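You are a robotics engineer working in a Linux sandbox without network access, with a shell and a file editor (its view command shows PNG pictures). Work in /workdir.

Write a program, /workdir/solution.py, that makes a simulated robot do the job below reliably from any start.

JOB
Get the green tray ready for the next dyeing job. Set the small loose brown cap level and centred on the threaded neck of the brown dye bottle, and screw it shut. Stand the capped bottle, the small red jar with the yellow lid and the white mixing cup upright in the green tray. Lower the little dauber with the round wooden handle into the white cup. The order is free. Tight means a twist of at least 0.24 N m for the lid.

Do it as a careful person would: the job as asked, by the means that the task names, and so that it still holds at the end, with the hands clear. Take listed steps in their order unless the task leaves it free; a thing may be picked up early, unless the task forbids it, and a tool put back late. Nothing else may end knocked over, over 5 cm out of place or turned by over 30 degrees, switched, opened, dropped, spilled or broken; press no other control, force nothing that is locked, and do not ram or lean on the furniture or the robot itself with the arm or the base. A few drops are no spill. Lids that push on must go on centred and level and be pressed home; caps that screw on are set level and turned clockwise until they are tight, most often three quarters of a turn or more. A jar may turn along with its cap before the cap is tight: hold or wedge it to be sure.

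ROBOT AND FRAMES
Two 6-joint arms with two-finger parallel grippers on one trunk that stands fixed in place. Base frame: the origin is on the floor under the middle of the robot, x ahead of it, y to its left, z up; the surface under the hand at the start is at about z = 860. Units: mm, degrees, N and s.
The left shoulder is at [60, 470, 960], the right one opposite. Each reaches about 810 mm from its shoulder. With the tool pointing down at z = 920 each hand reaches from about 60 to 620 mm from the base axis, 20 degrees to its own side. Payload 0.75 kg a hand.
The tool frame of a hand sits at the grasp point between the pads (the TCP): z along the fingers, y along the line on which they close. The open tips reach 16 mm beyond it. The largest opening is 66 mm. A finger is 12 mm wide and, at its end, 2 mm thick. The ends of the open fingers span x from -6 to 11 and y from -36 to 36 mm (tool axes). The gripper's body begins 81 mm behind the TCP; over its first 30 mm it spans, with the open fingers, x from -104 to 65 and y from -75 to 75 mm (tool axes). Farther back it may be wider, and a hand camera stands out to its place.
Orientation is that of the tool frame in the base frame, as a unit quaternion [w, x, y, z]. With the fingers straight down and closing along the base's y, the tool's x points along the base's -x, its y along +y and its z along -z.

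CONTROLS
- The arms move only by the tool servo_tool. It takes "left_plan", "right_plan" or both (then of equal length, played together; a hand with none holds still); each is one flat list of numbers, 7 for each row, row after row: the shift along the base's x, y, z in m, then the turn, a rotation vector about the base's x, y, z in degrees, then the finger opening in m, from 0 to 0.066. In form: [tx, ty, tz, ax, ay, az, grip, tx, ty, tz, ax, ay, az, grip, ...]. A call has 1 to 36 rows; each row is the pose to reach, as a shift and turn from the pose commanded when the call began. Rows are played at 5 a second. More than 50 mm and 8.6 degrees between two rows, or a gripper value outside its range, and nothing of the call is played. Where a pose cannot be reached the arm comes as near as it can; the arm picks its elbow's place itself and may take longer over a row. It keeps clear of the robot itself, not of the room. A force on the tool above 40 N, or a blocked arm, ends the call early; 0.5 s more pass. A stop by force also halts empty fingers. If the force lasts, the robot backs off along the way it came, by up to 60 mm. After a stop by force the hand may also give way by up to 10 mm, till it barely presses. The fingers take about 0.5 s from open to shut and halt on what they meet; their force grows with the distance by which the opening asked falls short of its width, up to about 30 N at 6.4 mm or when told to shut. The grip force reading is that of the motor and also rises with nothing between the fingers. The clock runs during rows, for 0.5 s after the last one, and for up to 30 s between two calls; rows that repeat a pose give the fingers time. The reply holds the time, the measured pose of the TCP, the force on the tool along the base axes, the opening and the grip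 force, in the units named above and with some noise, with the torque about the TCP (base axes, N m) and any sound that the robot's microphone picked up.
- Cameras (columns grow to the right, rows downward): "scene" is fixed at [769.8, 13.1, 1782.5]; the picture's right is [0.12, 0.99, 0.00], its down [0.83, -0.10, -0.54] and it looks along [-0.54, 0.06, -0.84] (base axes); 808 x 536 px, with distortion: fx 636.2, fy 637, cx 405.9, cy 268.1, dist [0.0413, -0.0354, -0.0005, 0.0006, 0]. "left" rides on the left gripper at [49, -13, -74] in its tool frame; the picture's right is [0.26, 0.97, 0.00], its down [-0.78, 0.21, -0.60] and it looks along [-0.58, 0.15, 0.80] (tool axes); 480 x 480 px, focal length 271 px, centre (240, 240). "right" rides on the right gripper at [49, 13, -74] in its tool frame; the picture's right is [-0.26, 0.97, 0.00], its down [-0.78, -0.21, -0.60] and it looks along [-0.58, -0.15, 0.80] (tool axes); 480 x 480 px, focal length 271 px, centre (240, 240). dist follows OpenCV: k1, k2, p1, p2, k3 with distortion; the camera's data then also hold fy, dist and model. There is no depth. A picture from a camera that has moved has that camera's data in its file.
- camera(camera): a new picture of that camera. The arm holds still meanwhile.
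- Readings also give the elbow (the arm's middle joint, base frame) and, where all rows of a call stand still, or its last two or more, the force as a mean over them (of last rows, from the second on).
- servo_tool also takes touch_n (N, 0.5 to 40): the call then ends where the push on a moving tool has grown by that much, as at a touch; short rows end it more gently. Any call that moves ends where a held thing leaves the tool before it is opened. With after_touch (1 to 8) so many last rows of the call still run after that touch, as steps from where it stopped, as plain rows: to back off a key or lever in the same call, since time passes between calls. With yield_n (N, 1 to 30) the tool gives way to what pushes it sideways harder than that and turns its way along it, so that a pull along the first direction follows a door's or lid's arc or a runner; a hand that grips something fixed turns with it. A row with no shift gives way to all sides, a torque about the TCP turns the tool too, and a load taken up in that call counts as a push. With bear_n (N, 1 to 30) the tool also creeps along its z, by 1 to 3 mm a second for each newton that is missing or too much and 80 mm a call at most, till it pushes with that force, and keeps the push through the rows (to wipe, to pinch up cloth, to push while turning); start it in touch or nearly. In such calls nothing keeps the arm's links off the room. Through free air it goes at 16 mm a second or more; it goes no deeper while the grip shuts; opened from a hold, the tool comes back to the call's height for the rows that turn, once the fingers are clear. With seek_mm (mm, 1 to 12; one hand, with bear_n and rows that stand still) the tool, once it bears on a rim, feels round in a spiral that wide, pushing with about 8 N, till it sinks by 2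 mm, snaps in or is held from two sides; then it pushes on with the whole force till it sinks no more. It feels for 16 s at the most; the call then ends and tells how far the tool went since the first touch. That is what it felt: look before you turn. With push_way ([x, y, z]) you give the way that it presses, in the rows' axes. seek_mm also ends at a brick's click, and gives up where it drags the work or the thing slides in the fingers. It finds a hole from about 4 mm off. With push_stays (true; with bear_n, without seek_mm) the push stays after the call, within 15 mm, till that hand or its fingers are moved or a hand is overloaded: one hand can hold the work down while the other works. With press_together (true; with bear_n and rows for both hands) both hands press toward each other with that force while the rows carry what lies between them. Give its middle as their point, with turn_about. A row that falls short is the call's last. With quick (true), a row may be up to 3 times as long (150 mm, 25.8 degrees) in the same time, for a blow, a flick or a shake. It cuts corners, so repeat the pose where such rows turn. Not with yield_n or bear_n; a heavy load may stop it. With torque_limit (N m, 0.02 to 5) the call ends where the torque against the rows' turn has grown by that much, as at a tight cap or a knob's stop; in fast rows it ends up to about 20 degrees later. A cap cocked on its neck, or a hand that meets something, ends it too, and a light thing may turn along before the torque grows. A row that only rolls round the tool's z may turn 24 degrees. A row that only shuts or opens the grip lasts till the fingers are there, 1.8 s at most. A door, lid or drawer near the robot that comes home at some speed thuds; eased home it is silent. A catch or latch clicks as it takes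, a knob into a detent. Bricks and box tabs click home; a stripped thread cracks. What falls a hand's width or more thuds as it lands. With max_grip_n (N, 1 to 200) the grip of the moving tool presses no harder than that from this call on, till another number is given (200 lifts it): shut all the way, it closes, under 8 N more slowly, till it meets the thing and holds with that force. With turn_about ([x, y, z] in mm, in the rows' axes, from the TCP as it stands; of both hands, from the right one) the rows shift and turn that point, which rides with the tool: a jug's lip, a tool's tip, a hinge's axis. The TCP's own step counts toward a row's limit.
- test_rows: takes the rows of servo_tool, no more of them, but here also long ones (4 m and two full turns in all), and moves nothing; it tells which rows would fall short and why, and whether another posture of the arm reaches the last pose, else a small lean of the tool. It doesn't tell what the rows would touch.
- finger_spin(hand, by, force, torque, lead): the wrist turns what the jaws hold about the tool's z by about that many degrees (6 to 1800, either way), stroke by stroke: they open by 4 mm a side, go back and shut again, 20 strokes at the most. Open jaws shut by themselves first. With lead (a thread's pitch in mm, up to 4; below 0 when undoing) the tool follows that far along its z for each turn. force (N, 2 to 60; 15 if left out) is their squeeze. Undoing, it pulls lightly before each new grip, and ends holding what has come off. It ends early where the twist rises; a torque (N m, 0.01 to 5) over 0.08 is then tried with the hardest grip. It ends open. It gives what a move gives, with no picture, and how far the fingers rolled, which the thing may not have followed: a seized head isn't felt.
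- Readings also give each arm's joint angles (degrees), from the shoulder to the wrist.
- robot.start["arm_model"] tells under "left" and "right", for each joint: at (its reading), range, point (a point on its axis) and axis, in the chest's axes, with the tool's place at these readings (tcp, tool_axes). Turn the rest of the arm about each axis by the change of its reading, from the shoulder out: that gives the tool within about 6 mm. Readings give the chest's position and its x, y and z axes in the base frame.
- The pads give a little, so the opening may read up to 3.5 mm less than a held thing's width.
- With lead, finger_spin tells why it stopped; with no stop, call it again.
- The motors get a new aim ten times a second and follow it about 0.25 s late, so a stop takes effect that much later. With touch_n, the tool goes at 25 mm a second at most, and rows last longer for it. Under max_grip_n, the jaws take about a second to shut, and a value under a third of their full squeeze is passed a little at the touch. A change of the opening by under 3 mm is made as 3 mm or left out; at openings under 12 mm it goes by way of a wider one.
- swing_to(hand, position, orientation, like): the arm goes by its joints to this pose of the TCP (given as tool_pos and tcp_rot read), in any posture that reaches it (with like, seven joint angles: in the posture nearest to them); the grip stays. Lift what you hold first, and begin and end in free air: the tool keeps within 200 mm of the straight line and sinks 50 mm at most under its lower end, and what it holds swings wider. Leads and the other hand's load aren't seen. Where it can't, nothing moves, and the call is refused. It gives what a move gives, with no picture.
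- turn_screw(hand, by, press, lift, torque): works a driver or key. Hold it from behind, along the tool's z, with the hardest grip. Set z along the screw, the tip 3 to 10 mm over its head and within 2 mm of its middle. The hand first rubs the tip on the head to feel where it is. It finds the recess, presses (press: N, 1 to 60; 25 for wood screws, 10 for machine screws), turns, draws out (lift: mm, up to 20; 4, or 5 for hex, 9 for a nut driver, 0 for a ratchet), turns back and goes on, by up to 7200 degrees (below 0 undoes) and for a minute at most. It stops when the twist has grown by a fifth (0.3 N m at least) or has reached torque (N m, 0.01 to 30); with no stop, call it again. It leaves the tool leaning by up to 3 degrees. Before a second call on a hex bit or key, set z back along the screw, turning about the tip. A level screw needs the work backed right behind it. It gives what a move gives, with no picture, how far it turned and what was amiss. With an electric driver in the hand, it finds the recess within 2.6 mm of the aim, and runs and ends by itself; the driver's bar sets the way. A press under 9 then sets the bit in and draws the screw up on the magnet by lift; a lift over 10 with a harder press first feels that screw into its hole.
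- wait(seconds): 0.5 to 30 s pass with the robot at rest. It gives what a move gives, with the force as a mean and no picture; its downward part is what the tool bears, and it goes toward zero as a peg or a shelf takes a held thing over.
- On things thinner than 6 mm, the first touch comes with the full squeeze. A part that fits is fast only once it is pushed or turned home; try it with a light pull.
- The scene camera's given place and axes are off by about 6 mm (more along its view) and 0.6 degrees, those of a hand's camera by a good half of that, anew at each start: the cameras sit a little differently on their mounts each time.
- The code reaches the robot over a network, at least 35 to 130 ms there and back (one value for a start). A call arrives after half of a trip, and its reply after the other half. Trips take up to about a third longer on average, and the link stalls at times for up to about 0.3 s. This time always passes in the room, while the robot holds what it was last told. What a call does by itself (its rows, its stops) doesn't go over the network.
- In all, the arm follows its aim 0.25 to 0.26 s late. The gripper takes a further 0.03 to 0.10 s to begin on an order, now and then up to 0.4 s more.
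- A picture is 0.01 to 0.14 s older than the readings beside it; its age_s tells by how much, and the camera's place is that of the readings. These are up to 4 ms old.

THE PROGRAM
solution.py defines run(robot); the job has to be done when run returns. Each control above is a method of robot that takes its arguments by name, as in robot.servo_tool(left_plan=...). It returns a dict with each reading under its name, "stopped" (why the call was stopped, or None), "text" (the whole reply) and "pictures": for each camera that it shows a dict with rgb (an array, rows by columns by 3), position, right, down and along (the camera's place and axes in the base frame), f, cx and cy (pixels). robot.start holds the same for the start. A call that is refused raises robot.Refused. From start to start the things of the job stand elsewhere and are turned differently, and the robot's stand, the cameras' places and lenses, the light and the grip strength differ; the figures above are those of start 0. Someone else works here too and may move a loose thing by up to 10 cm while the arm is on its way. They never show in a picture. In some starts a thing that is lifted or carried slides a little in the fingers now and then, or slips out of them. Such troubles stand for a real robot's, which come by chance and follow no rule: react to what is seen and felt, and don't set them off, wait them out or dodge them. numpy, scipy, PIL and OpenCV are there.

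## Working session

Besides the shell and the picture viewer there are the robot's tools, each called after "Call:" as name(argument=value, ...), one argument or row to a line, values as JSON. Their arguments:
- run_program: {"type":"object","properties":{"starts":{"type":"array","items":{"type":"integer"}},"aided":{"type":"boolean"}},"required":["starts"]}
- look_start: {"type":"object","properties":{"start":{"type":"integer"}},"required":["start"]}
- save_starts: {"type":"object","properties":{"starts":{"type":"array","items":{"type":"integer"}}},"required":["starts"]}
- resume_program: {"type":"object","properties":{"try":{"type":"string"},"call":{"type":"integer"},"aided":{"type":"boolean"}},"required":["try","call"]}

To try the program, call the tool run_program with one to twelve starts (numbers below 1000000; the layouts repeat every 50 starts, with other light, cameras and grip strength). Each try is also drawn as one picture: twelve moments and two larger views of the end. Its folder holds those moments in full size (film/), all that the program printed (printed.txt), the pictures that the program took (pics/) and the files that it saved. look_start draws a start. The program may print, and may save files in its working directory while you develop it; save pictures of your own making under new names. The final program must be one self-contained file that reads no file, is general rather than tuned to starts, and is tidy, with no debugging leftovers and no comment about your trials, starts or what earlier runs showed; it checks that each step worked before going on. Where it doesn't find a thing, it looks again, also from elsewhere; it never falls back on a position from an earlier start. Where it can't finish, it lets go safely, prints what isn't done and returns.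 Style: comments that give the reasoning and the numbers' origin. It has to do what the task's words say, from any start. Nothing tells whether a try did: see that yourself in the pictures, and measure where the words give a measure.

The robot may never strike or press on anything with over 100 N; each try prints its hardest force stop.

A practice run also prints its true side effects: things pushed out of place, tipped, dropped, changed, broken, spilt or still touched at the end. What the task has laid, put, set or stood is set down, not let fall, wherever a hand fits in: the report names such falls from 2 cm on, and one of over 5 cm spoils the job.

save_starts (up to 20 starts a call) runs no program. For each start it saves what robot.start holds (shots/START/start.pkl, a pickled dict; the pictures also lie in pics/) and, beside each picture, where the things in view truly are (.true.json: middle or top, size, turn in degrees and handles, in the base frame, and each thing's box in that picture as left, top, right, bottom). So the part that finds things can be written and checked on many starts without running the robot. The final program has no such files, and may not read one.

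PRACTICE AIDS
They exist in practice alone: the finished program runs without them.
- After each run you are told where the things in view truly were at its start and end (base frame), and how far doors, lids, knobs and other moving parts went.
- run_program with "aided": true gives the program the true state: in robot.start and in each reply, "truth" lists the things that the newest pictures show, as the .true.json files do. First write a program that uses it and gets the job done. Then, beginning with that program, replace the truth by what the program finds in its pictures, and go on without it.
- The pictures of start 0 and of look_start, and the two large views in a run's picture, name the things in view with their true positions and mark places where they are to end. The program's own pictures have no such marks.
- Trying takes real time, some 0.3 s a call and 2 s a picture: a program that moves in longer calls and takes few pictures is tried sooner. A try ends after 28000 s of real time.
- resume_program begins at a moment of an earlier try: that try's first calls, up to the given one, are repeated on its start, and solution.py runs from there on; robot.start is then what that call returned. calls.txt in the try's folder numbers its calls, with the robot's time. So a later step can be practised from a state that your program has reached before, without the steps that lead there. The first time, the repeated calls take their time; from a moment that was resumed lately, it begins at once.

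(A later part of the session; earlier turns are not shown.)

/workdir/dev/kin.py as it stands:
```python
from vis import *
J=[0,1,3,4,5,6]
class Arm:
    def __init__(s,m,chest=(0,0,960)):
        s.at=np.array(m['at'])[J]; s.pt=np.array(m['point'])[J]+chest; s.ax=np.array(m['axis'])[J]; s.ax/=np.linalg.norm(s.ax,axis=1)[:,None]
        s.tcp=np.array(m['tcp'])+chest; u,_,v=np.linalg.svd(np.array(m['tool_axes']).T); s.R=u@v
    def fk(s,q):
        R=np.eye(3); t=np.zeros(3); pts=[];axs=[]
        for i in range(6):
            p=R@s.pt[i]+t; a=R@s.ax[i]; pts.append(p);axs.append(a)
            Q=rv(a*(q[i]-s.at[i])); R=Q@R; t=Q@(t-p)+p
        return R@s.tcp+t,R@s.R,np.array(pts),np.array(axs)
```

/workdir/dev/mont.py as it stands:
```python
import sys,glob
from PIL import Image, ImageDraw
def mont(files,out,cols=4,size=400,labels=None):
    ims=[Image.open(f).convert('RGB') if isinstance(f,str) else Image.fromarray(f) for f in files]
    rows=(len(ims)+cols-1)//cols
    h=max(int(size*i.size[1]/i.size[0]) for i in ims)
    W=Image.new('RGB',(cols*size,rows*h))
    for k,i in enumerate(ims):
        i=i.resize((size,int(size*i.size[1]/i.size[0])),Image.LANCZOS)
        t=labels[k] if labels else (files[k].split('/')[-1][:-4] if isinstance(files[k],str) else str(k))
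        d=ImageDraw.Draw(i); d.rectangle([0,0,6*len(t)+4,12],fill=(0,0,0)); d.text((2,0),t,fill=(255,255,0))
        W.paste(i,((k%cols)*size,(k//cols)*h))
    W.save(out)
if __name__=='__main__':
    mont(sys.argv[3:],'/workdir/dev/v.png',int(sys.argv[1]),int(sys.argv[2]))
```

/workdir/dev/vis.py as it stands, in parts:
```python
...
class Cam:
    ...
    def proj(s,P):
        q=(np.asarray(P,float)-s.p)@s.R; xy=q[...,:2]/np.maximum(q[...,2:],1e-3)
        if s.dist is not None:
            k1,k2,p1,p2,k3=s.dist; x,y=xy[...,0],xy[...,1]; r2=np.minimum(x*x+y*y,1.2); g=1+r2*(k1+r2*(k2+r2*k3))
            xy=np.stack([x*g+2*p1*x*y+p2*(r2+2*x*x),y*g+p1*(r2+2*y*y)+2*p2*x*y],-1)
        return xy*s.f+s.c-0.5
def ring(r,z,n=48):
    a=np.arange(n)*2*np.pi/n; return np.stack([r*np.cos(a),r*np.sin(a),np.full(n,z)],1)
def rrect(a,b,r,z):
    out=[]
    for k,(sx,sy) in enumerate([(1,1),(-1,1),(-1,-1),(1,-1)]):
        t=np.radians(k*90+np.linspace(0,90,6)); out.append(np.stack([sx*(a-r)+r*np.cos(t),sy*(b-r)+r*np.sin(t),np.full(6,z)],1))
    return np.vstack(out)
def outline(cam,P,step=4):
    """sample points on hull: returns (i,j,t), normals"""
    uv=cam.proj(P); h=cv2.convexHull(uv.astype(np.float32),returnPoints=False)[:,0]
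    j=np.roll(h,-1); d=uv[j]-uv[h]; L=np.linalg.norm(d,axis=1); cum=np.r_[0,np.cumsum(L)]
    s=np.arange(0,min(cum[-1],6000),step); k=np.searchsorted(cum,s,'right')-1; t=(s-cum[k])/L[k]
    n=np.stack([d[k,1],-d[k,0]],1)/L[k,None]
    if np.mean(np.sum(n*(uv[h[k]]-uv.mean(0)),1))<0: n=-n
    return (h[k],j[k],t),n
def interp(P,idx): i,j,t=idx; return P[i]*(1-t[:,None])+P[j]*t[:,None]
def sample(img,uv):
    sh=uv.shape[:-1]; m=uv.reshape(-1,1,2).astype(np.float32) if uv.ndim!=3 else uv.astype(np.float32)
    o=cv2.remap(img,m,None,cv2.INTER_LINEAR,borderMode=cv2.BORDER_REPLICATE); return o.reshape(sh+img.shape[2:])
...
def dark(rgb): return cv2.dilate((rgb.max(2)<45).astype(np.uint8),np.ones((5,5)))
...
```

View /workdir/start0/pics/000_scene.png

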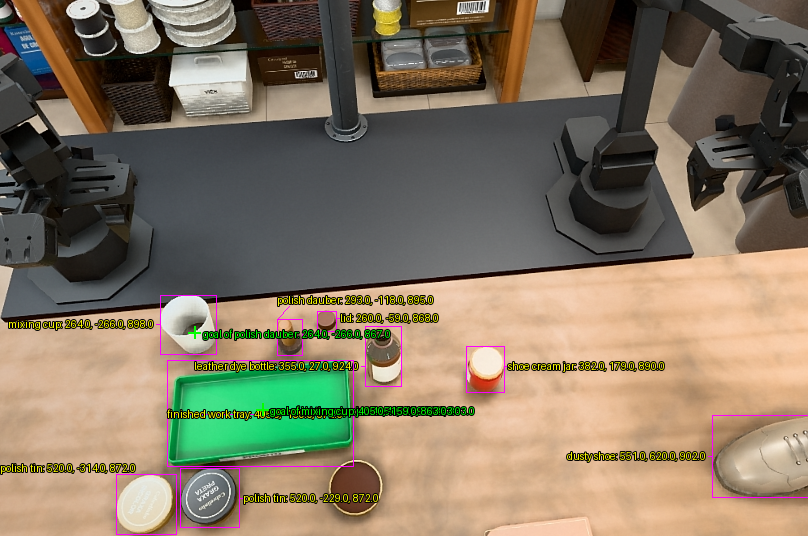

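View /workdir/dev/m0.png

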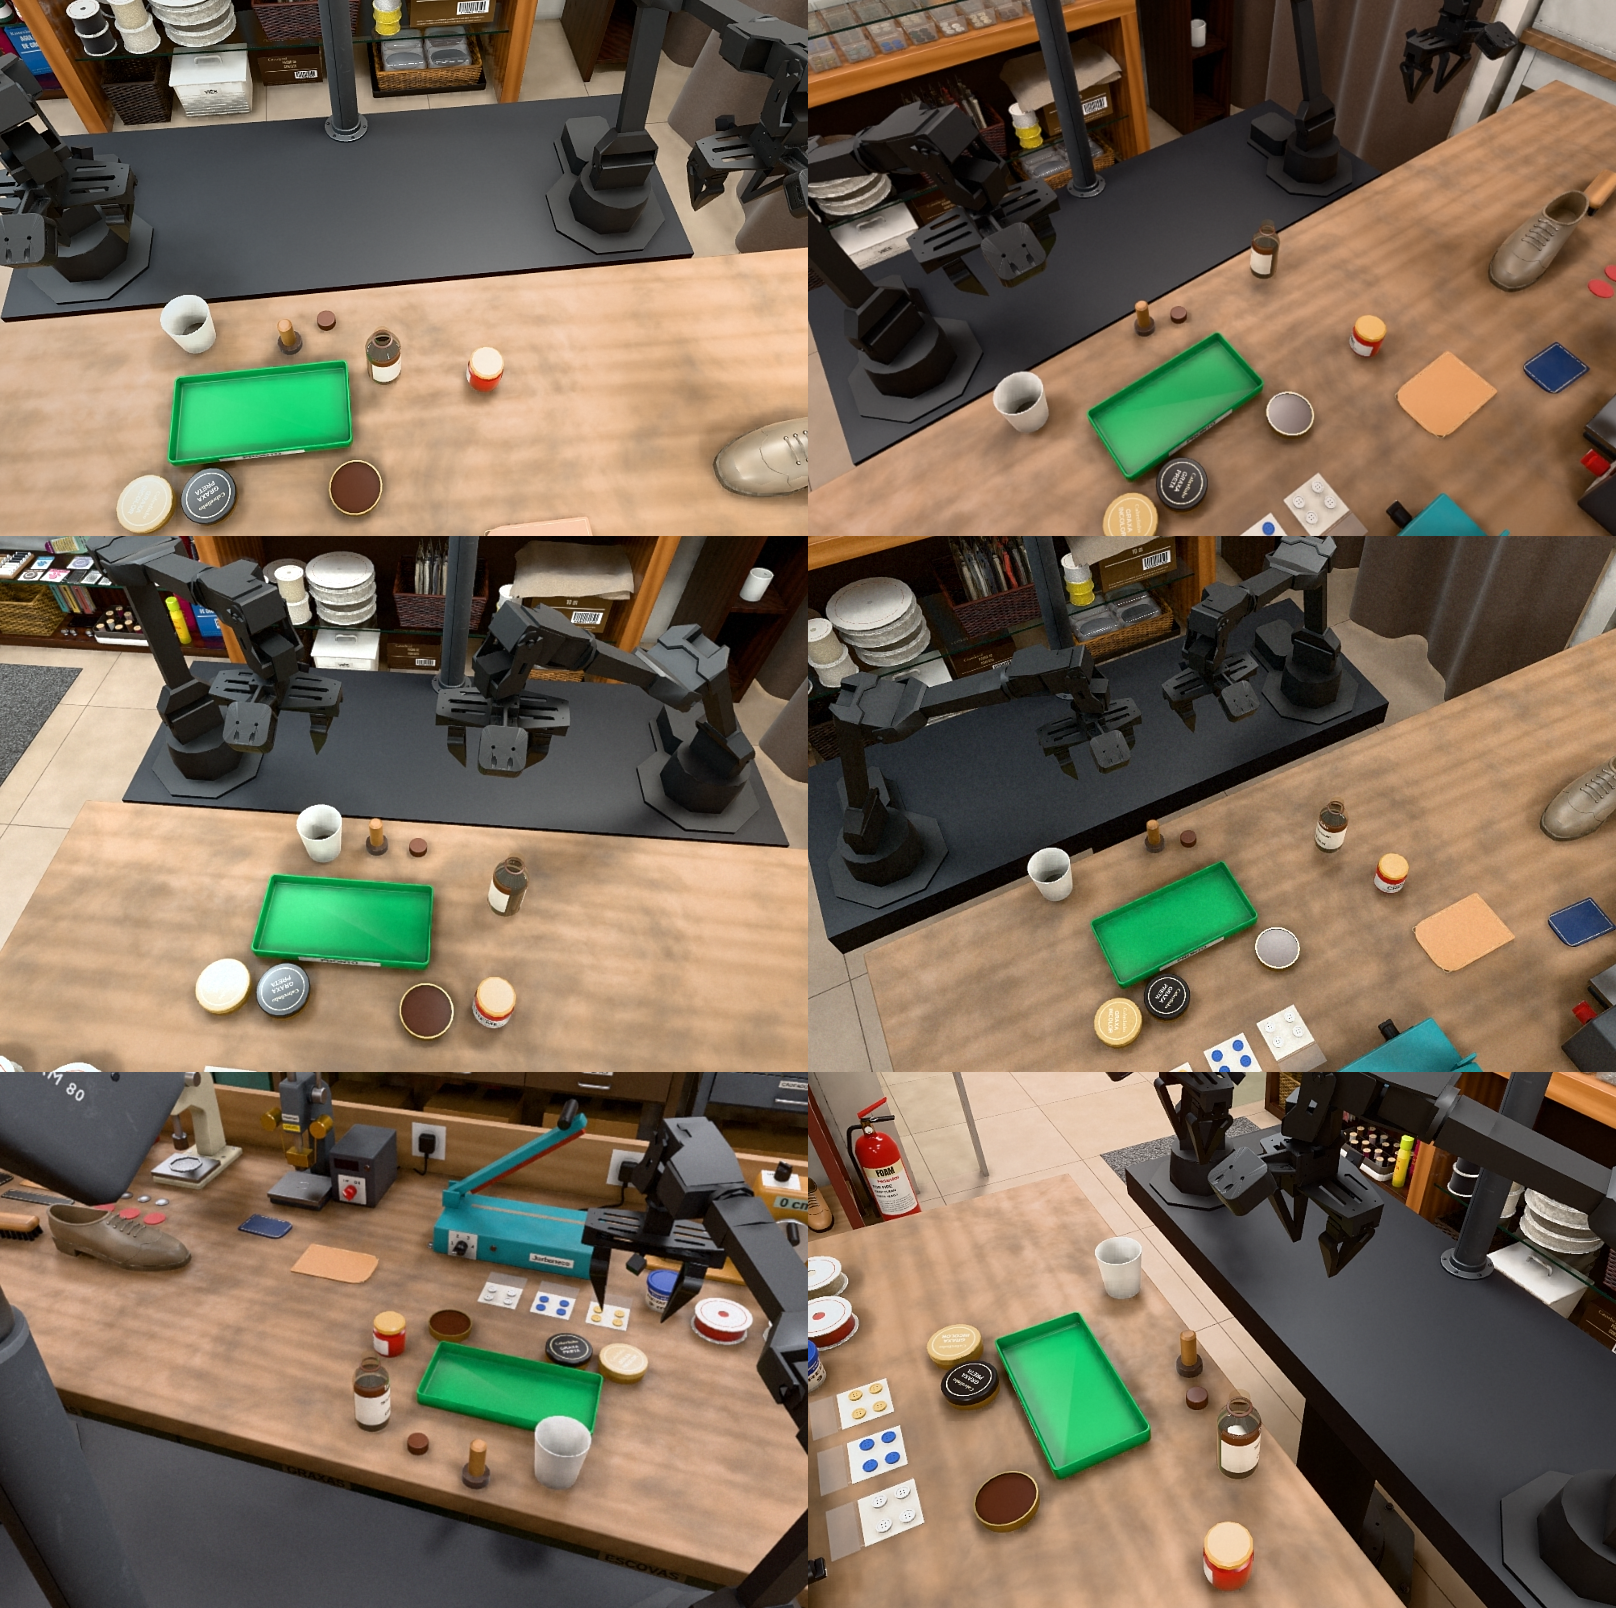

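```bash
cd /workdir; python3 dev/mont.py 4 400 runs/002_start0/pics/0{03,07,10,14,17,21,25,28,32,35}_right.png runs/002_start0/pics/0{39,42,46,49,53,56}_left.png; python3 - <<'E'
import json,glob
for s in range(20):
    seen={}
    for f in glob.glob(f'shots/{s}/pics/*.true.json'):
        for t in json.load(open(f))['things']:
            if 'centre' in t and t['name'] in('leather dye bottle','finished work tray','shoe cream jar','mixing cup','polish dauber','lid'): seen[t['name']]=[int(x) for x in t['centre'][:2]]
    print(s,*[(k.split()[-1],seen.get(k)) for k in ('finished work tray','leather dye bottle','shoe cream jar','mixing cup','polish dauber','lid')])
E
```

```text
0 ('tray', [405, -159]) ('bottle', [355, 27]) ('jar', [382, 179]) ('cup', [264, -266]) ('dauber', [293, -118]) ('lid', [260, -59])
1 ('tray', [405, -152]) ('bottle', [264, 148]) ('jar', [507, 176]) ('cup', [281, -352]) ('dauber', [244, -115]) ('lid', [260, -52])
2 ('tray', [405, -143]) ('bottle', [349, 99]) ('jar', [517, 77]) ('cup', [270, -202]) ('dauber', [259, -113]) ('lid', [260, -43])
3 ('tray', [455, -64]) ('bottle', [438, 264]) ('jar', [559, 311]) ('cup', [286, -217]) ('dauber', [288, -23]) ('lid', [310, 36])
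4 ('tray', [405, -179]) ('bottle', [288, 0]) ('jar', [451, 31]) ('cup', [276, -271]) ('dauber', [232, -170]) ('lid', [260, -79])
5 ('tray', [505, -37]) ('bottle', [364, 177]) ('jar', [444, 291]) ('cup', [350, -210]) ('dauber', [340, 3]) ('lid', [360, 63])
6 ('tray', [405, -184]) ('bottle', [413, -13]) ('jar', [417, 145]) ('cup', [275, -259]) ('dauber', [294, -182]) ('lid', [260, -84])
7 ('tray', [455, -48]) ('bottle', [310, 148]) ('jar', [370, 237]) ('cup', [429, -241]) ('dauber', [300, -25]) ('lid', [310, 52])
8 ('tray', [455, -261]) ('bottle', [421, 54]) ('jar', [549, 86]) ('cup', [304, -330]) ('dauber', [303, -234]) ('lid', [310, -161])
9 ('tray', [405, -226]) ('bottle', [346, -21]) ('jar', [344, 73]) ('cup', [238, -404]) ('dauber', [218, -274]) ('lid', [260, -126])
10 ('tray', [455, -91]) ('bottle', [283, 152]) ('jar', [538, 269]) ('cup', [385, -308]) ('dauber', [321, -62]) ('lid', [310, 9])
11 ('tray', [405, -244]) ('bottle', [334, -63]) ('jar', [579, -13]) ('cup', [410, -428]) ('dauber', [241, -207]) ('lid', [260, -144])
12 ('tray', [455, -119]) ('bottle', [456, 174]) ('jar', [553, 118]) ('cup', [316, -301]) ('dauber', [338, -141]) ('lid', [310, -19])
13 ('tray', [405, -70]) ('bottle', [265, 151]) ('jar', [357, 224]) ('cup', [254, -187]) ('dauber', [300, -58]) ('lid', [260, 30])
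14 ('tray', [455, -28]) ('bottle', [395, 198]) ('jar', [552, 336]) ('cup', [357, -218]) ('dauber', [289, -99]) ('lid', [310, 72])
15 ('tray', [405, -94]) ('bottle', [292, 204]) ('jar', [515, 268]) ('cup', [288, -306]) ('dauber', [256, -89]) ('lid', [260, 6])
16 ('tray', [405, -269]) ('bottle', [299, -16]) ('jar', [459, -31]) ('cup', [355, -481]) ('dauber', [253, -281]) ('lid', [260, -169])
17 ('tray', [432, 50]) ('bottle', [379, 241]) ('jar', [600, 343]) ('cup', [357, -148]) ('dauber', [302, 25]) ('lid', [287, 150])
18 ('tray', [405, -218]) ('bottle', [352, 30]) ('jar', [448, 16]) ('cup', [306, -435]) ('dauber', [294, -192]) ('lid', [260, -118])
19 ('tray', [405, -208]) ('bottle', [438, 25]) ('jar', [379, 177]) ('cup', [361, -431]) ('dauber', [249, -169]) ('lid', [260, -108])
```

View /workdir/dev/v.png

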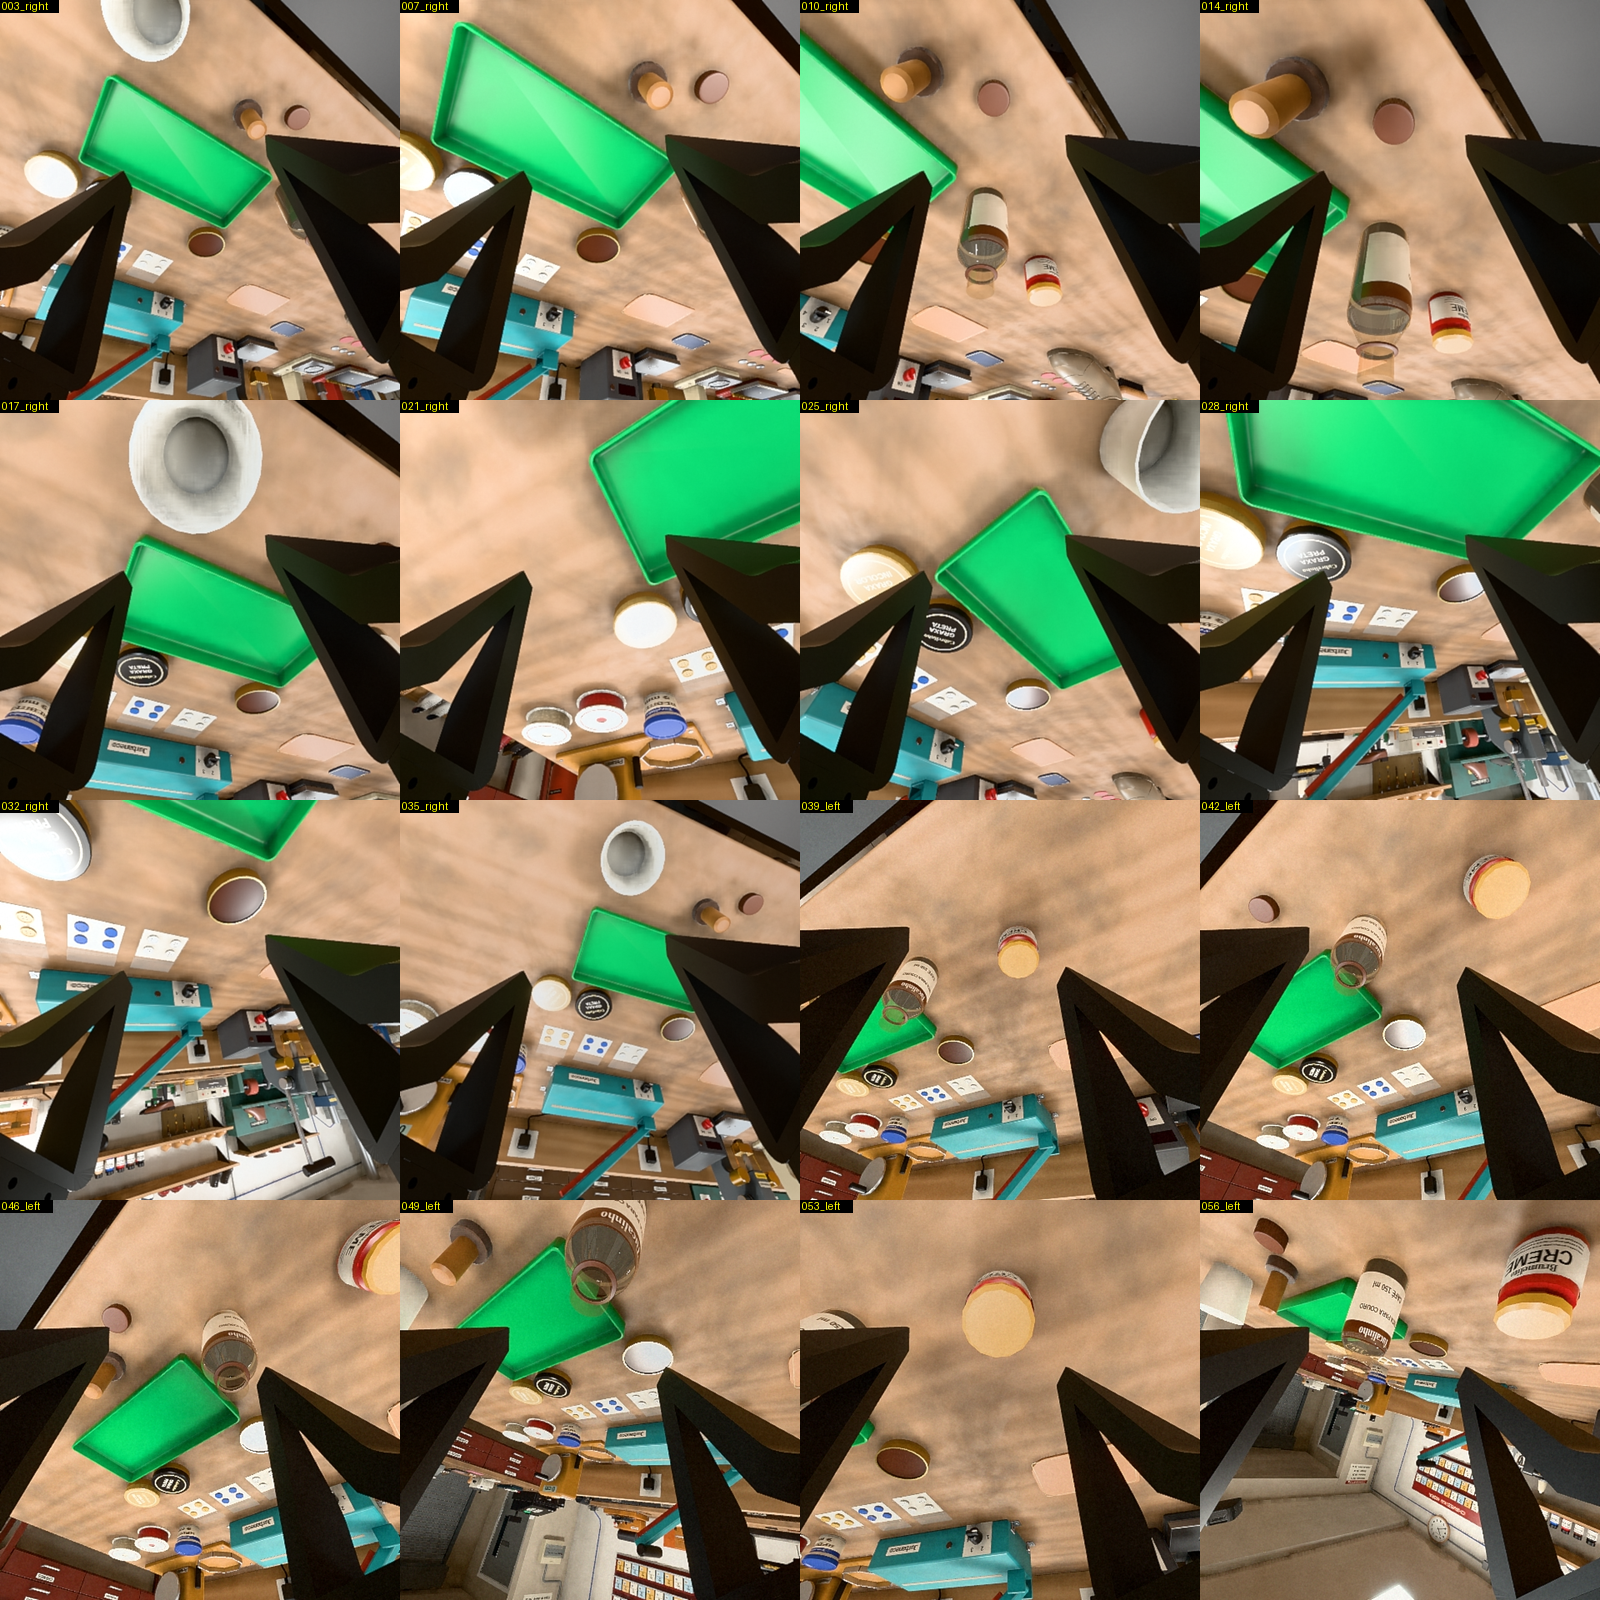

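```bash
cd /workdir/dev; ls ../runs/003_start0; cat > t8.py <<'E'
from kin import *
import json,glob
from mont import mont
D=pickle.load(open('ba.pkl','rb'))
def truth(s):
    seen={}
    for f in glob.glob(f'../shots/{s}/pics/*.true.json'):
        for t in json.load(open(f))['things']:
            if 'centre' in t: seen[t['name'].split()[-1]]=np.array(t['centre'][:2])
    return seen
ims=[];lab=[]
for name,H in (('bottle',128),('jar',60),('cup',75),('dauber',70),('lid',16)):
    c=[]
    for s in D:
        p=truth(s)[name]
        for k,(h,r,cam,tc) in enumerate(D[s]):
            P=np.array([[*p,860],[*p,860+H]]); uv=tc.proj(P); d=tc.p-P.mean(0)
            if (uv>30).all() and (uv<450).all() and ((P-tc.p)@tc.R[:,2]>0).all():
                if dark(tc.rgb)[int(uv[0,1])-15:int(uv[0,1])+15,int(uv[0,0])-15:int(uv[0,0])+15].mean()>0.3 and name not in('lid','dauber'): continue
                c.append((np.linalg.norm(d)/max(.3,np.hypot(*d[:2])/np.linalg.norm(d))**.7,s,k,tc,uv))
    c.sort(key=lambda x:x[0])
    for _,s,k,tc,uv in c[:8:2]:
        m=uv.mean(0); rad=max(np.linalg.norm(uv[0]-uv[1])/2,0)+271*40/np.linalg.norm(tc.p-[*truth(s)[name],880]); sc=200/rad
        ims.append(cv2.warpAffine(tc.rgb,np.array([[-sc,0,200+sc*m[0]],[0,-sc,200+sc*m[1]]]),(400,400),flags=cv2.INTER_CUBIC)); lab.append(f'{name} {s} {k}')
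mont(ims,'v.png',4,360,lab)
E
python3 t8.py
```

```text
calls.txt
film
film.png
log.pkl
pics
printed.txt
solution.py
```

View /workdir/dev/v.png

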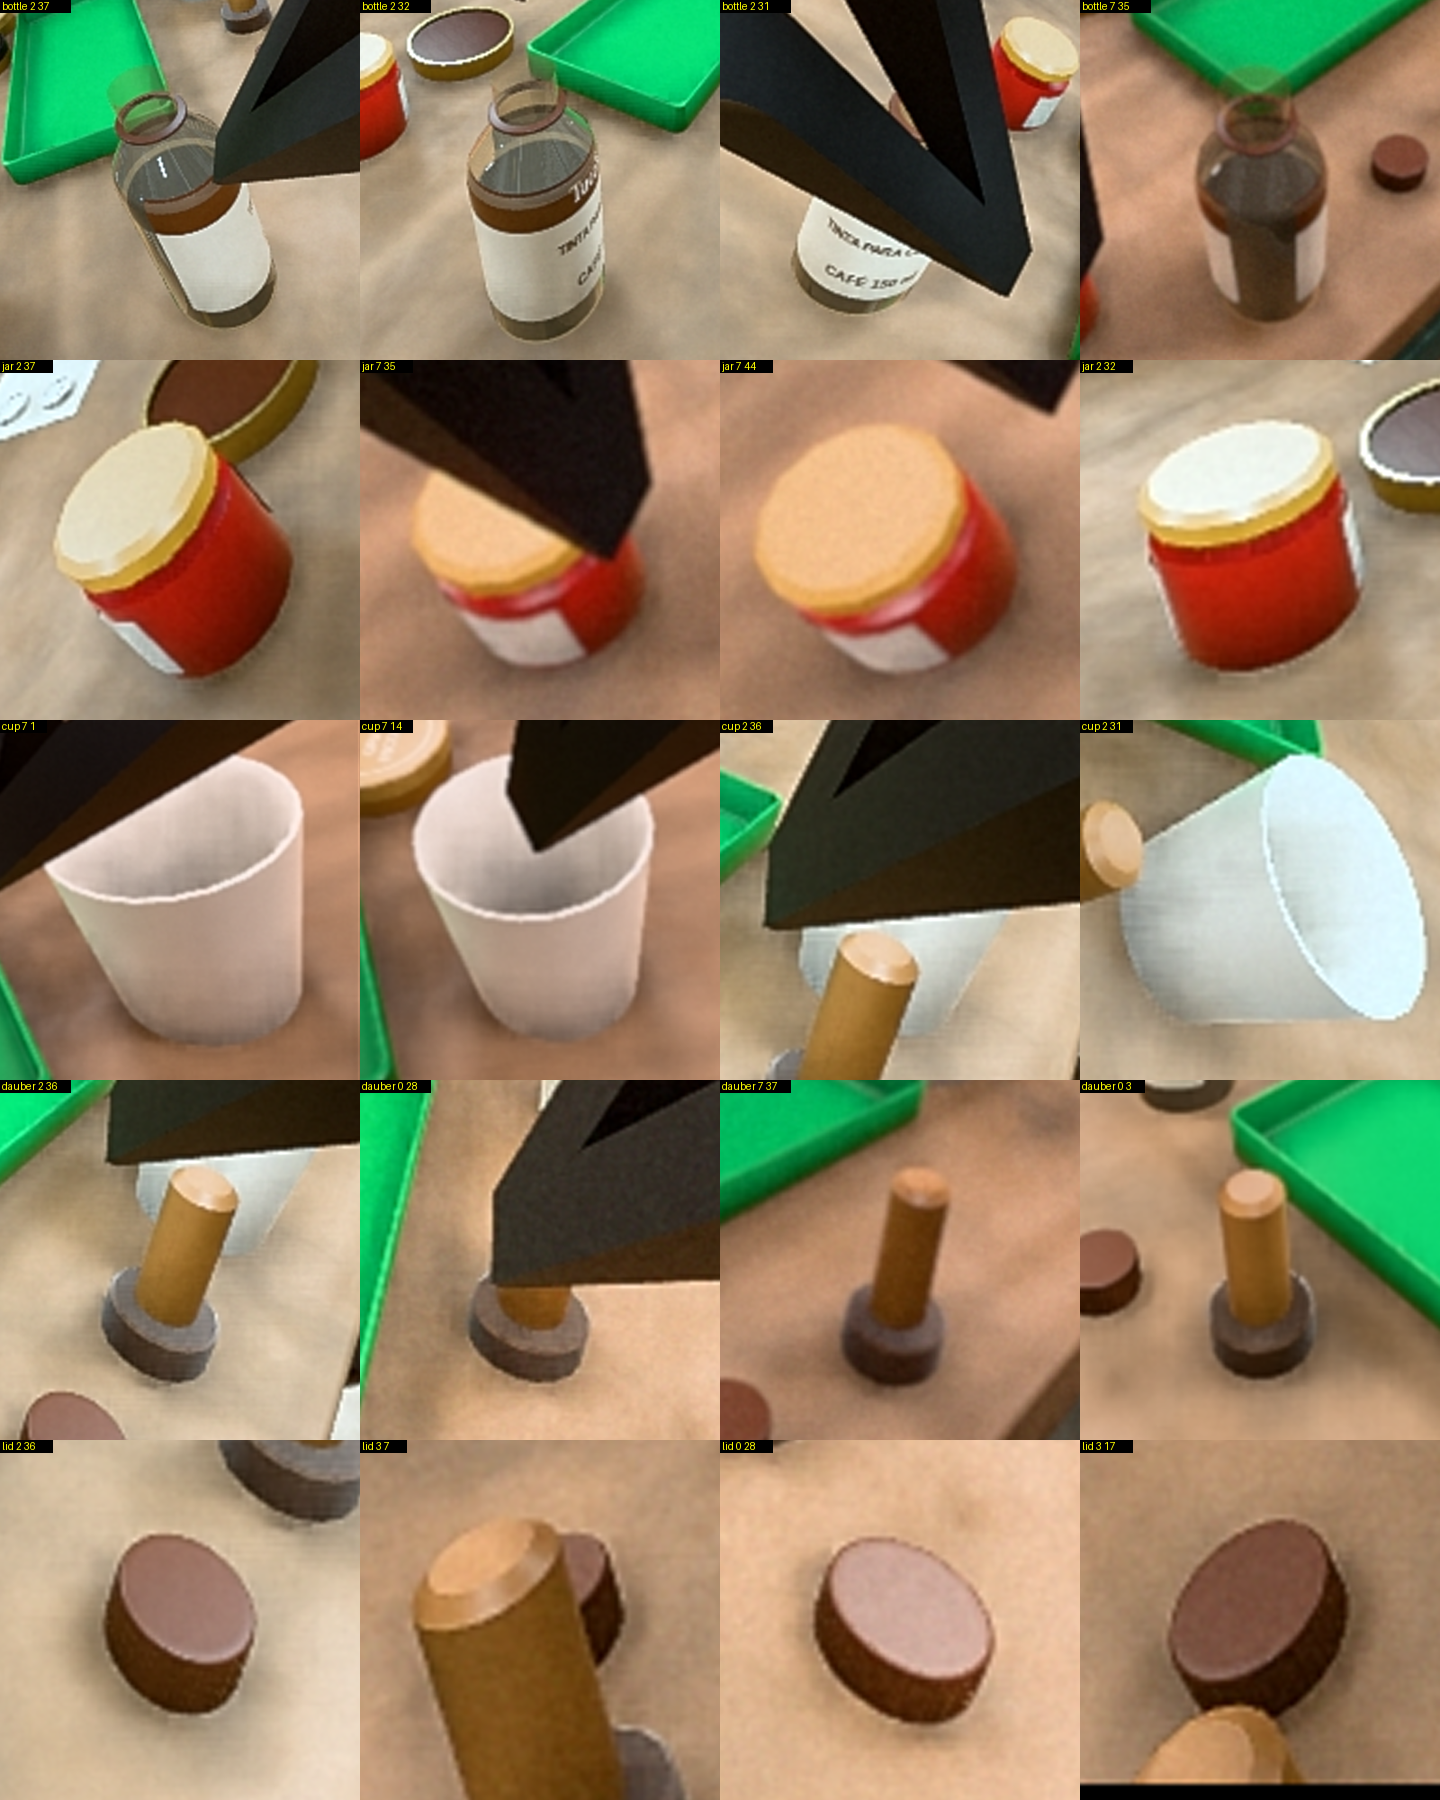

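```bash
cd /workdir/dev; cat > shp.py <<'E'
from kin import *
import json,glob,sys
from mont import mont
np.set_printoptions(precision=2,suppress=True,linewidth=200)
D=pickle.load(open('ba.pkl','rb'))
def truth(s):
    seen={}
    for f in glob.glob(f'../shots/{s}/pics/*.true.json'):
        for t in json.load(open(f))['things']:
            if 'centre' in t: seen[t['name'].split()[-1]]=np.array(t['centre'][:2])
    return seen
def lathe(*rz): return np.vstack([ring(r,z,40) for r,z in rz])
SH={
'bottle':(lambda p:[lathe((p[0],p[1]),(p[0],p[3])),lathe((p[2],p[3]),(p[2],p[4])),lathe((p[2],p[4]),(p[2],p[5])),lathe((p[6],p[7]),(p[6],p[8])),lathe((p[9],p[8]+.01),(p[9],p[8]+.02))],[24,2,25.5,10,62,76,15.5,106,108,12.3]),
'jar':(lambda p:[lathe((p[0],0),(p[1],4),(p[1],p[2]),(p[3]-1,p[4])),lathe((p[3],p[4]),(p[3],p[5]),(p[6],60))],[23,25.5,43,24.5,51,57.5,21]),
'cup':(lambda p:[lathe((p[0],0),(p[1],p[2]))],[27,35.5,75]),
'dauber':(lambda p:[lathe((p[0],0),(p[0],p[1])),lathe((p[2],p[1]),(p[2],p[3]),(p[4],70))],[19,14,11,66,8]),
'lid':(lambda p:[lathe((p[0],0),(p[0],p[1])),lathe((p[2],p[3]),(p[2],p[3]+.01))],[15,15.5,14.5,16]),
}
def trace(cam,parts,c):
    order=sorted(range(len(parts)),key=lambda k:abs(parts[k][:,2].mean()+c[2]-cam.p[2])); hulls=[]; out=[]
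    for k in order:
        P=parts[k]+c; idx,n=outline(cam,P,2.5); uv=cam.proj(interp(P,idx)); keep=np.ones(len(uv),bool)
        for hn,hc in hulls: keep&=(uv@hn.T-hc).max(1)>2
        hulls.append((n,(uv*n).sum(1))); out.append((k,tuple(a[keep] for a in idx),n[keep],uv[keep]))
    return out
def edges(img,uv,n,rng):
    o=np.arange(-rng-1,rng+1.01,.5); v=sample(img,uv[:,None]+o[None,:,None]*n[:,None]); d=np.linalg.norm(v[:,2:]-v[:,:-2],axis=2); o=o[1:-1]
    k=(d[:,1:-1]*np.exp(-.5*(o[1:-1]/rng)**2)).argmax(1)+1; I=np.arange(len(k)); a,b,c=d[I,k-1],d[I,k],d[I,k+1]
    ok=(b>=a)&(b>=c)&(b>7); return uv+n*(o[k]+.25*(a-c)/np.minimum(a-2*b+c,-1e-6))[:,None],ok
V={}
for s in D:
    for h in ('left','right'):
        fm=cv2.dilate((np.percentile([x[3].rgb.max(2) for x in D[s] if x[0]==h],80,axis=0)<70).astype(np.uint8),np.ones((9,9))); fm[:4]=fm[-4:]=fm[:,:4]=fm[:,-4:]=1
        for x in D[s]:
            if x[0]==h: x[3].fm=fm; x[3].img=cv2.GaussianBlur(x[3].rgb.astype(np.float32),(0,0),.6)
if __name__=='__main__':
  ims=[];lab=[]
  for name,(f,p0) in SH.items():
    S=list(D); p=np.r_[p0,np.ravel([truth(s)[name] for s in S])].astype(float); m=len(p0); pr=p.copy()
    cen=lambda p,i:np.r_[p[m+2*i:m+2*i+2],860]
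    views=[(i,x[3]) for i,s in enumerate(S) for x in D[s] if (lambda u:(u>20).all() and (u<460).all())(x[3].proj(cen(p,i))) and 0<(cen(p,i)-x[3].p)@x[3].R[:,2] and np.linalg.norm(cen(p,i)-x[3].p)<480]
    for rng in (3,3,2,2,1.5,1.5):
        M=[]
        for i,cam in views:
            for k,idx,n,uv in trace(cam,f(p),cen(p,i)):
                if not len(uv): continue
                t,ok=edges(cam.img,uv,n,rng); ok&=sample(cam.fm,uv)==0
                if ok.sum()>5: M.append((i,cam,k,tuple(a[ok] for a in idx),n[ok],t[ok]))
        def res(p):
            parts=f(p); return np.concatenate([((cam.proj(interp(parts[k],idx)+cen(p,i))-t)*n).sum(1)/.4 for i,cam,k,idx,n,t in M]+[(p-pr)/3])
        r=least_squares(res,p,loss='cauchy',max_nfev=8); p=r.x
    print(name,len(views),p[:m],'xy',p[m:]-pr[m:],'med px',np.median(abs(r.fun))*.4)
    views.sort(key=lambda v:np.linalg.norm(v[1].p-cen(p,v[0]))+500*sample(v[1].fm,v[1].proj(cen(p,v[0])+[[0,0,0],[0,0,40],[0,0,70]])).mean())
    for i,cam in views[:12:3]:
        T=trace(cam,f(p),cen(p,i)); U=np.vstack([t[3] for t in T]); mm=(U.max(0)+U.min(0))/2; sc=340/np.ptp(U,axis=0).max()
        im=cv2.warpAffine(cam.rgb,np.array([[-sc,0,200+sc*mm[0]],[0,-sc,200+sc*mm[1]]]),(400,400),flags=cv2.INTER_CUBIC)
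        for u in U: cv2.circle(im,tuple(np.round(200-sc*(u-mm)).astype(int)),1,(0,255,255),-1)
        ims.append(im);lab.append(name)
  mont(ims,'v.png',4,340,lab)
E
time python3 shp.py
```

```text
bottle 74 [ 24.47   1.82  26.73  18.36  59.32  72.08  14.98 111.7  111.3   12.3 ] xy [ 0.14  1.26  1.52  0.68  1.78  1.65 -1.49  1.34] med px 0.23072052230659038
jar 45 [24.07 26.16 41.41 25.46 49.23 56.23 21.67] xy [ 0.95  2.62  2.57 -0.52  3.34  3.   -0.17  2.31] med px 0.30432085633006467
cup 74 [28.09 36.4  75.11] xy [-0.96 -0.46  0.04 -0.14  0.03 -0.51  0.55 -0.8 ] med px 0.22351556503525263
dauber 120 [18.16 16.46 10.73 67.06  7.59] xy [-0.79  0.32 -0.08 -0.08 -0.35 -0.35 -1.28 -0.23] med px 0.24247316529196344
lid 111 [14.6  15.5  14.81 15.17] xy [-0.8   0.92  0.23  0.56  0.07  0.24 -1.38  0.57] med px 0.33563338916204527
real	0m18.015s
user	0m29.131s
sys	0m0.386s
```

View /workdir/dev/v.png

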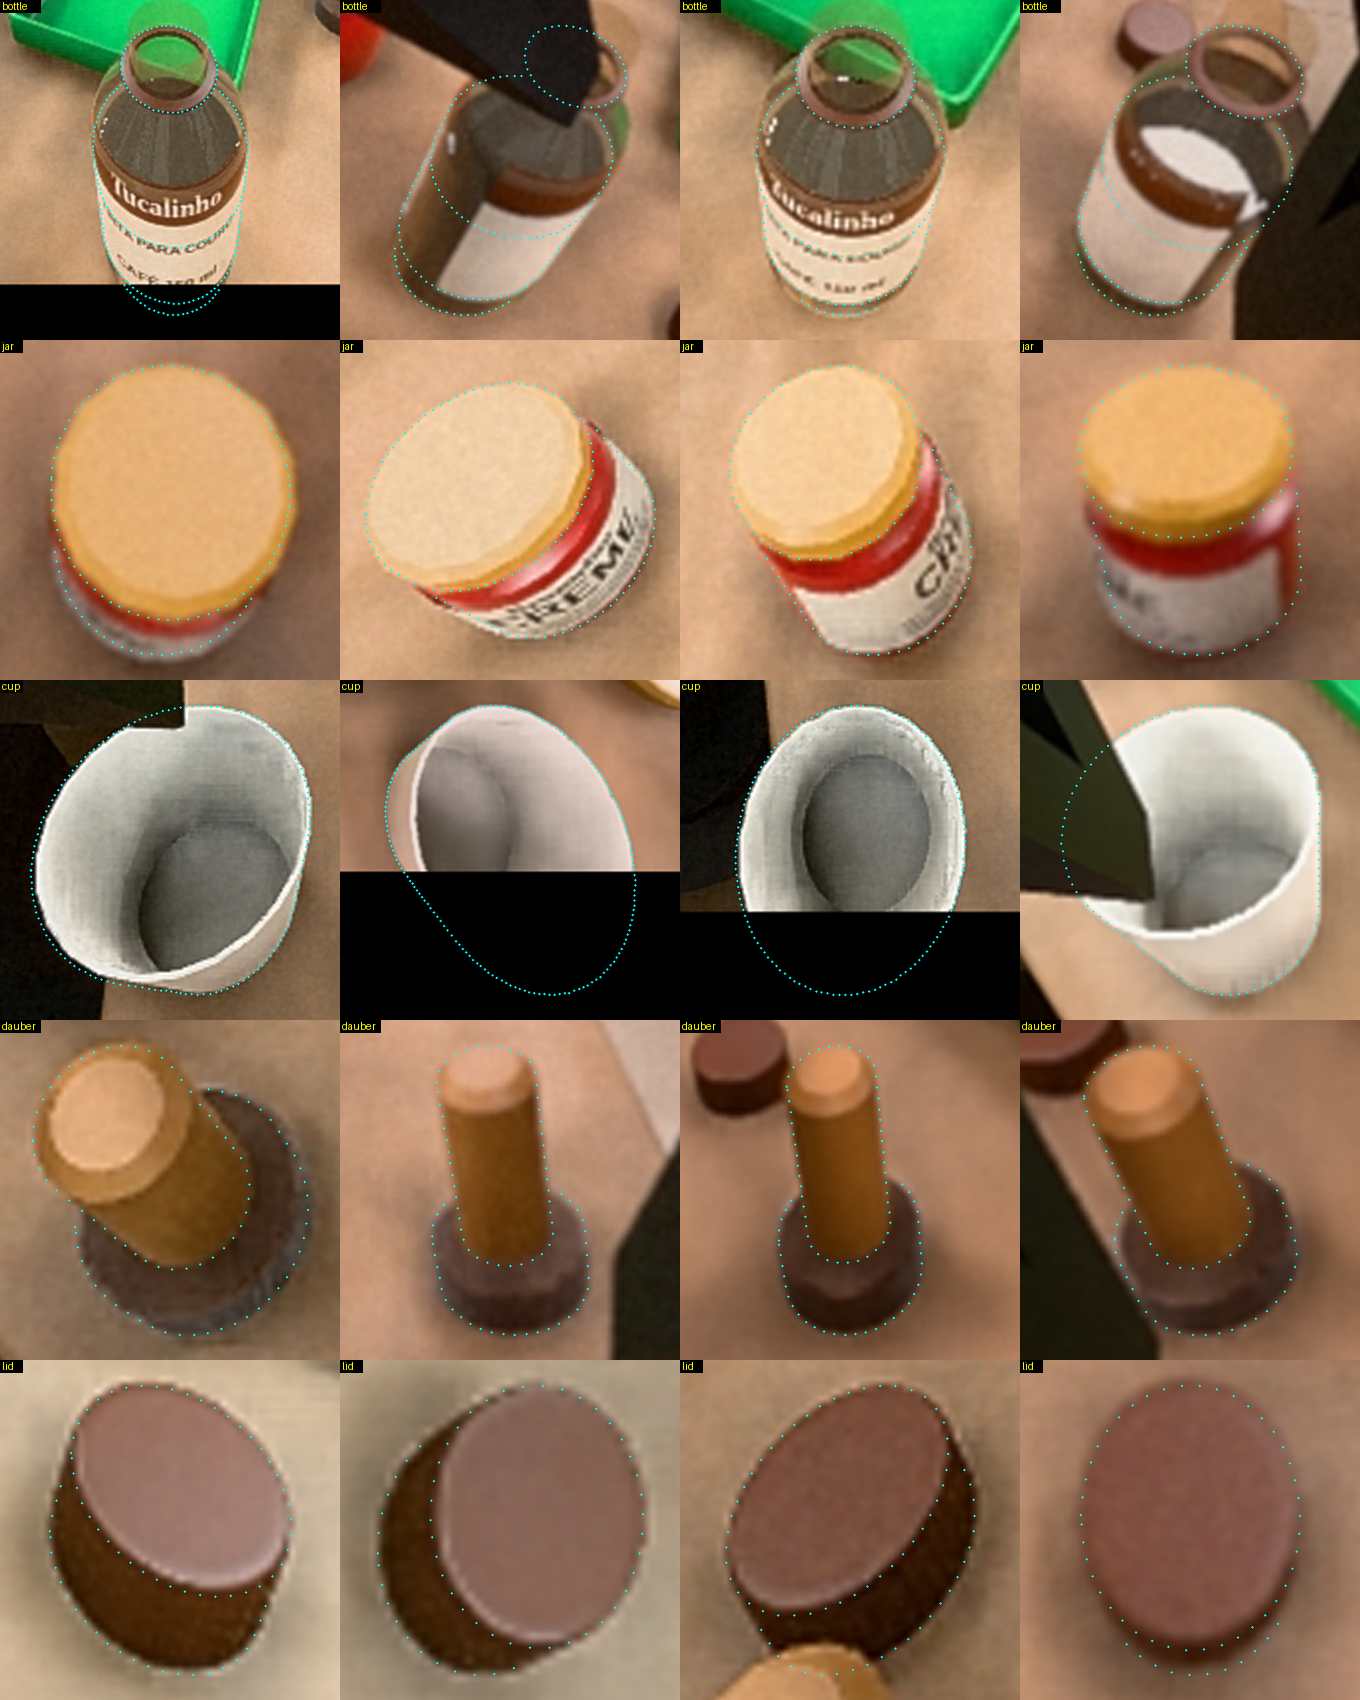

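```bash
cd /workdir/dev; cat > shp2.py <<'E'
from shp import *
import shp
G=float(sys.argv[1])
for s in D:
    c=np.r_[truth(s)['tray'],872]
    for x in D[s]:
        x[3].p=c+(x[3].p-c)/1.006
        x[3].img=cv2.GaussianBlur(((x[3].rgb/255.)**G*255).astype(np.float32),(0,0),.6)
def edges(img,uv,n,rng):
    o=np.arange(-rng-1,rng+1.01,.5); v=sample(img,uv[:,None]+o[None,:,None]*n[:,None]); d=np.linalg.norm(v[:,2:]-v[:,:-2],axis=2); o=o[1:-1]
    k=(d[:,1:-1]*np.exp(-.5*(o[1:-1]/rng)**2)).argmax(1)+1; I=np.arange(len(k)); a,b,c=d[I,k-1],d[I,k],d[I,k+1]
    ok=(b>=a)&(b>=c)&(b>5); return uv+n*(o[k]+.25*(a-c)/np.minimum(a-2*b+c,-1e-6))[:,None],ok
SH['bottle']=(lambda p:[lathe((p[0],p[1]),(p[0],p[3])),lathe((p[2],p[3]),(p[2],p[4])),lathe((p[2],p[4]),(p[2],p[5])),lathe((p[6],p[7]),(p[6],p[8])),lathe((p[9],p[10]),(p[9],p[10]+.02))],[24,2,26,18,72,85,15,110,112,12,112.5])
SH['tray']=(lambda p:[np.vstack([rrect(p[0],p[1],p[4],p[5]),rrect(p[2],p[3],p[4],0)])],[65,129.5,61.6,127,6,25])
ims=[];lab=[]
for name,(f,p0) in SH.items():
    S=list(D); p=np.r_[p0,np.ravel([truth(s)[name] for s in S])].astype(float); m=len(p0); pr=p.copy()
    cen=lambda p,i:np.r_[p[m+2*i:m+2*i+2],860]
    views=[(i,x[3]) for i,s in enumerate(S) for x in D[s] if (lambda u:(u>20).all() and (u<460).all())(x[3].proj(cen(p,i))) and 0<(cen(p,i)-x[3].p)@x[3].R[:,2] and np.linalg.norm(cen(p,i)-x[3].p)<520]
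    for rng in (3,3,2,2,1.5,1.5):
        M=[]
        for i,cam in views:
            for k,idx,n,uv in trace(cam,f(p),cen(p,i)):
                if not len(uv): continue
                t,ok=edges(cam.img,uv,n,rng); ok&=sample(cam.fm,uv)==0
                if ok.sum()>5: M.append((i,cam,k,tuple(a[ok] for a in idx),n[ok],t[ok]))
        def res(p):
            parts=f(p); return np.concatenate([((cam.proj(interp(parts[k],idx)+cen(p,i))-t)*n).sum(1)/.4 for i,cam,k,idx,n,t in M]+[(p-pr)/1])
        r=least_squares(res,p,loss='cauchy',max_nfev=8); p=r.x
    print(name,len(views),p[:m],'xy',p[m:]-pr[m:],'med px',np.median(abs(r.fun))*.4)
    views.sort(key=lambda v:np.linalg.norm(v[1].p-cen(p,v[0]))+500*sample(v[1].fm,v[1].proj(cen(p,v[0])+[[0,0,0],[0,0,40],[0,0,70]])).mean())
    for i,cam in views[:24:3]*(name=='bottle'):
        T=trace(cam,f(p),cen(p,i)); U=np.vstack([t[3] for t in T]); mm=(U.max(0)+U.min(0))/2; sc=340/np.ptp(U,axis=0).max()
        im=cv2.warpAffine(cam.rgb,np.array([[-sc,0,200+sc*mm[0]],[0,-sc,200+sc*mm[1]]]),(400,400),flags=cv2.INTER_CUBIC)
        for u in U: cv2.circle(im,tuple(np.round(200-sc*(u-mm)).astype(int)),1,(0,255,255),-1)
        ims.append(im);lab.append(name)
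mont(ims,'v.png',4,400,lab)
E
export OMP_NUM_THREADS=1 OPENBLAS_NUM_THREADS=1; (python3 shp2.py 1 > o1.txt &  python3 shp2.py 2.2 > o2.txt; wait); cat o1.txt o2.txt
```

```text
bottle 99 [ 24.24   2.26  26.27  18.34  71.81  85.5   14.93 111.38 111.55  12.14 112.37] xy [ 0.14  0.33  1.5  -0.48  1.4  -0.33 -1.01 -0.13] med px 0.2632549385545085
jar 60 [23.56 25.75 43.16 25.25 49.31 56.5  21.53] xy [ 0.85  0.65  1.52 -1.42  2.5   0.67 -0.01  0.61] med px 0.31846687555372954
cup 90 [27.84 36.13 75.08] xy [-0.24  0.22  0.76  0.18  0.95  0.32  0.52  0.32] med px 0.2241353837176927
dauber 139 [18.03 16.44 10.67 66.71  7.15] xy [-0.12  0.07  0.76 -0.29  0.61 -0.58 -0.34 -0.34] med px 0.23560584154969436
lid 139 [14.55 15.5  14.73 15.06] xy [ 0.05  0.39  1.1  -0.05  0.87 -0.33 -0.45 -0.09] med px 0.3150549072712454
tray 149 [ 63.88 128.65  61.9  126.81   3.33  23.97] xy [-0.82 -0.78 -0.48 -0.45 -0.05 -0.31 -0.31  0.02] med px 0.15676625115703854
bottle 99 [ 24.27   2.03  26.33  18.53  71.52  85.08  14.87 111.34 112.06  12.79 113.27] xy [ 0.2   0.26  1.58 -0.53  1.52 -0.39 -0.95  0.02] med px 0.2549400270700496
jar 60 [23.94 25.86 43.01 25.23 49.3  56.21 21.6 ] xy [ 1.02  0.61  1.65 -1.58  2.82  0.61  0.12  0.53] med px 0.33346662052638965
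cup 90 [27.78 36.03 75.03] xy [-0.23  0.23  0.71  0.19  1.    0.35  0.51  0.24] med px 0.24017419472045712
dauber 139 [18.25 16.27 10.8  66.19  7.19] xy [-0.1   0.06  0.75 -0.27  0.6  -0.64 -0.38 -0.28] med px 0.26180679382504035
lid 139 [14.85 15.5  14.66 15.32] xy [ 0.03  0.38  1.11  0.07  0.92 -0.27 -0.42 -0.12] med px 0.3190914526643087
tray 149 [ 65.12 128.85  63.31 127.6    6.05  24.68] xy [ 0.13 -0.6   0.39 -0.46  0.74 -0.08  0.35 -0.04] med px 0.18397838333728114
```

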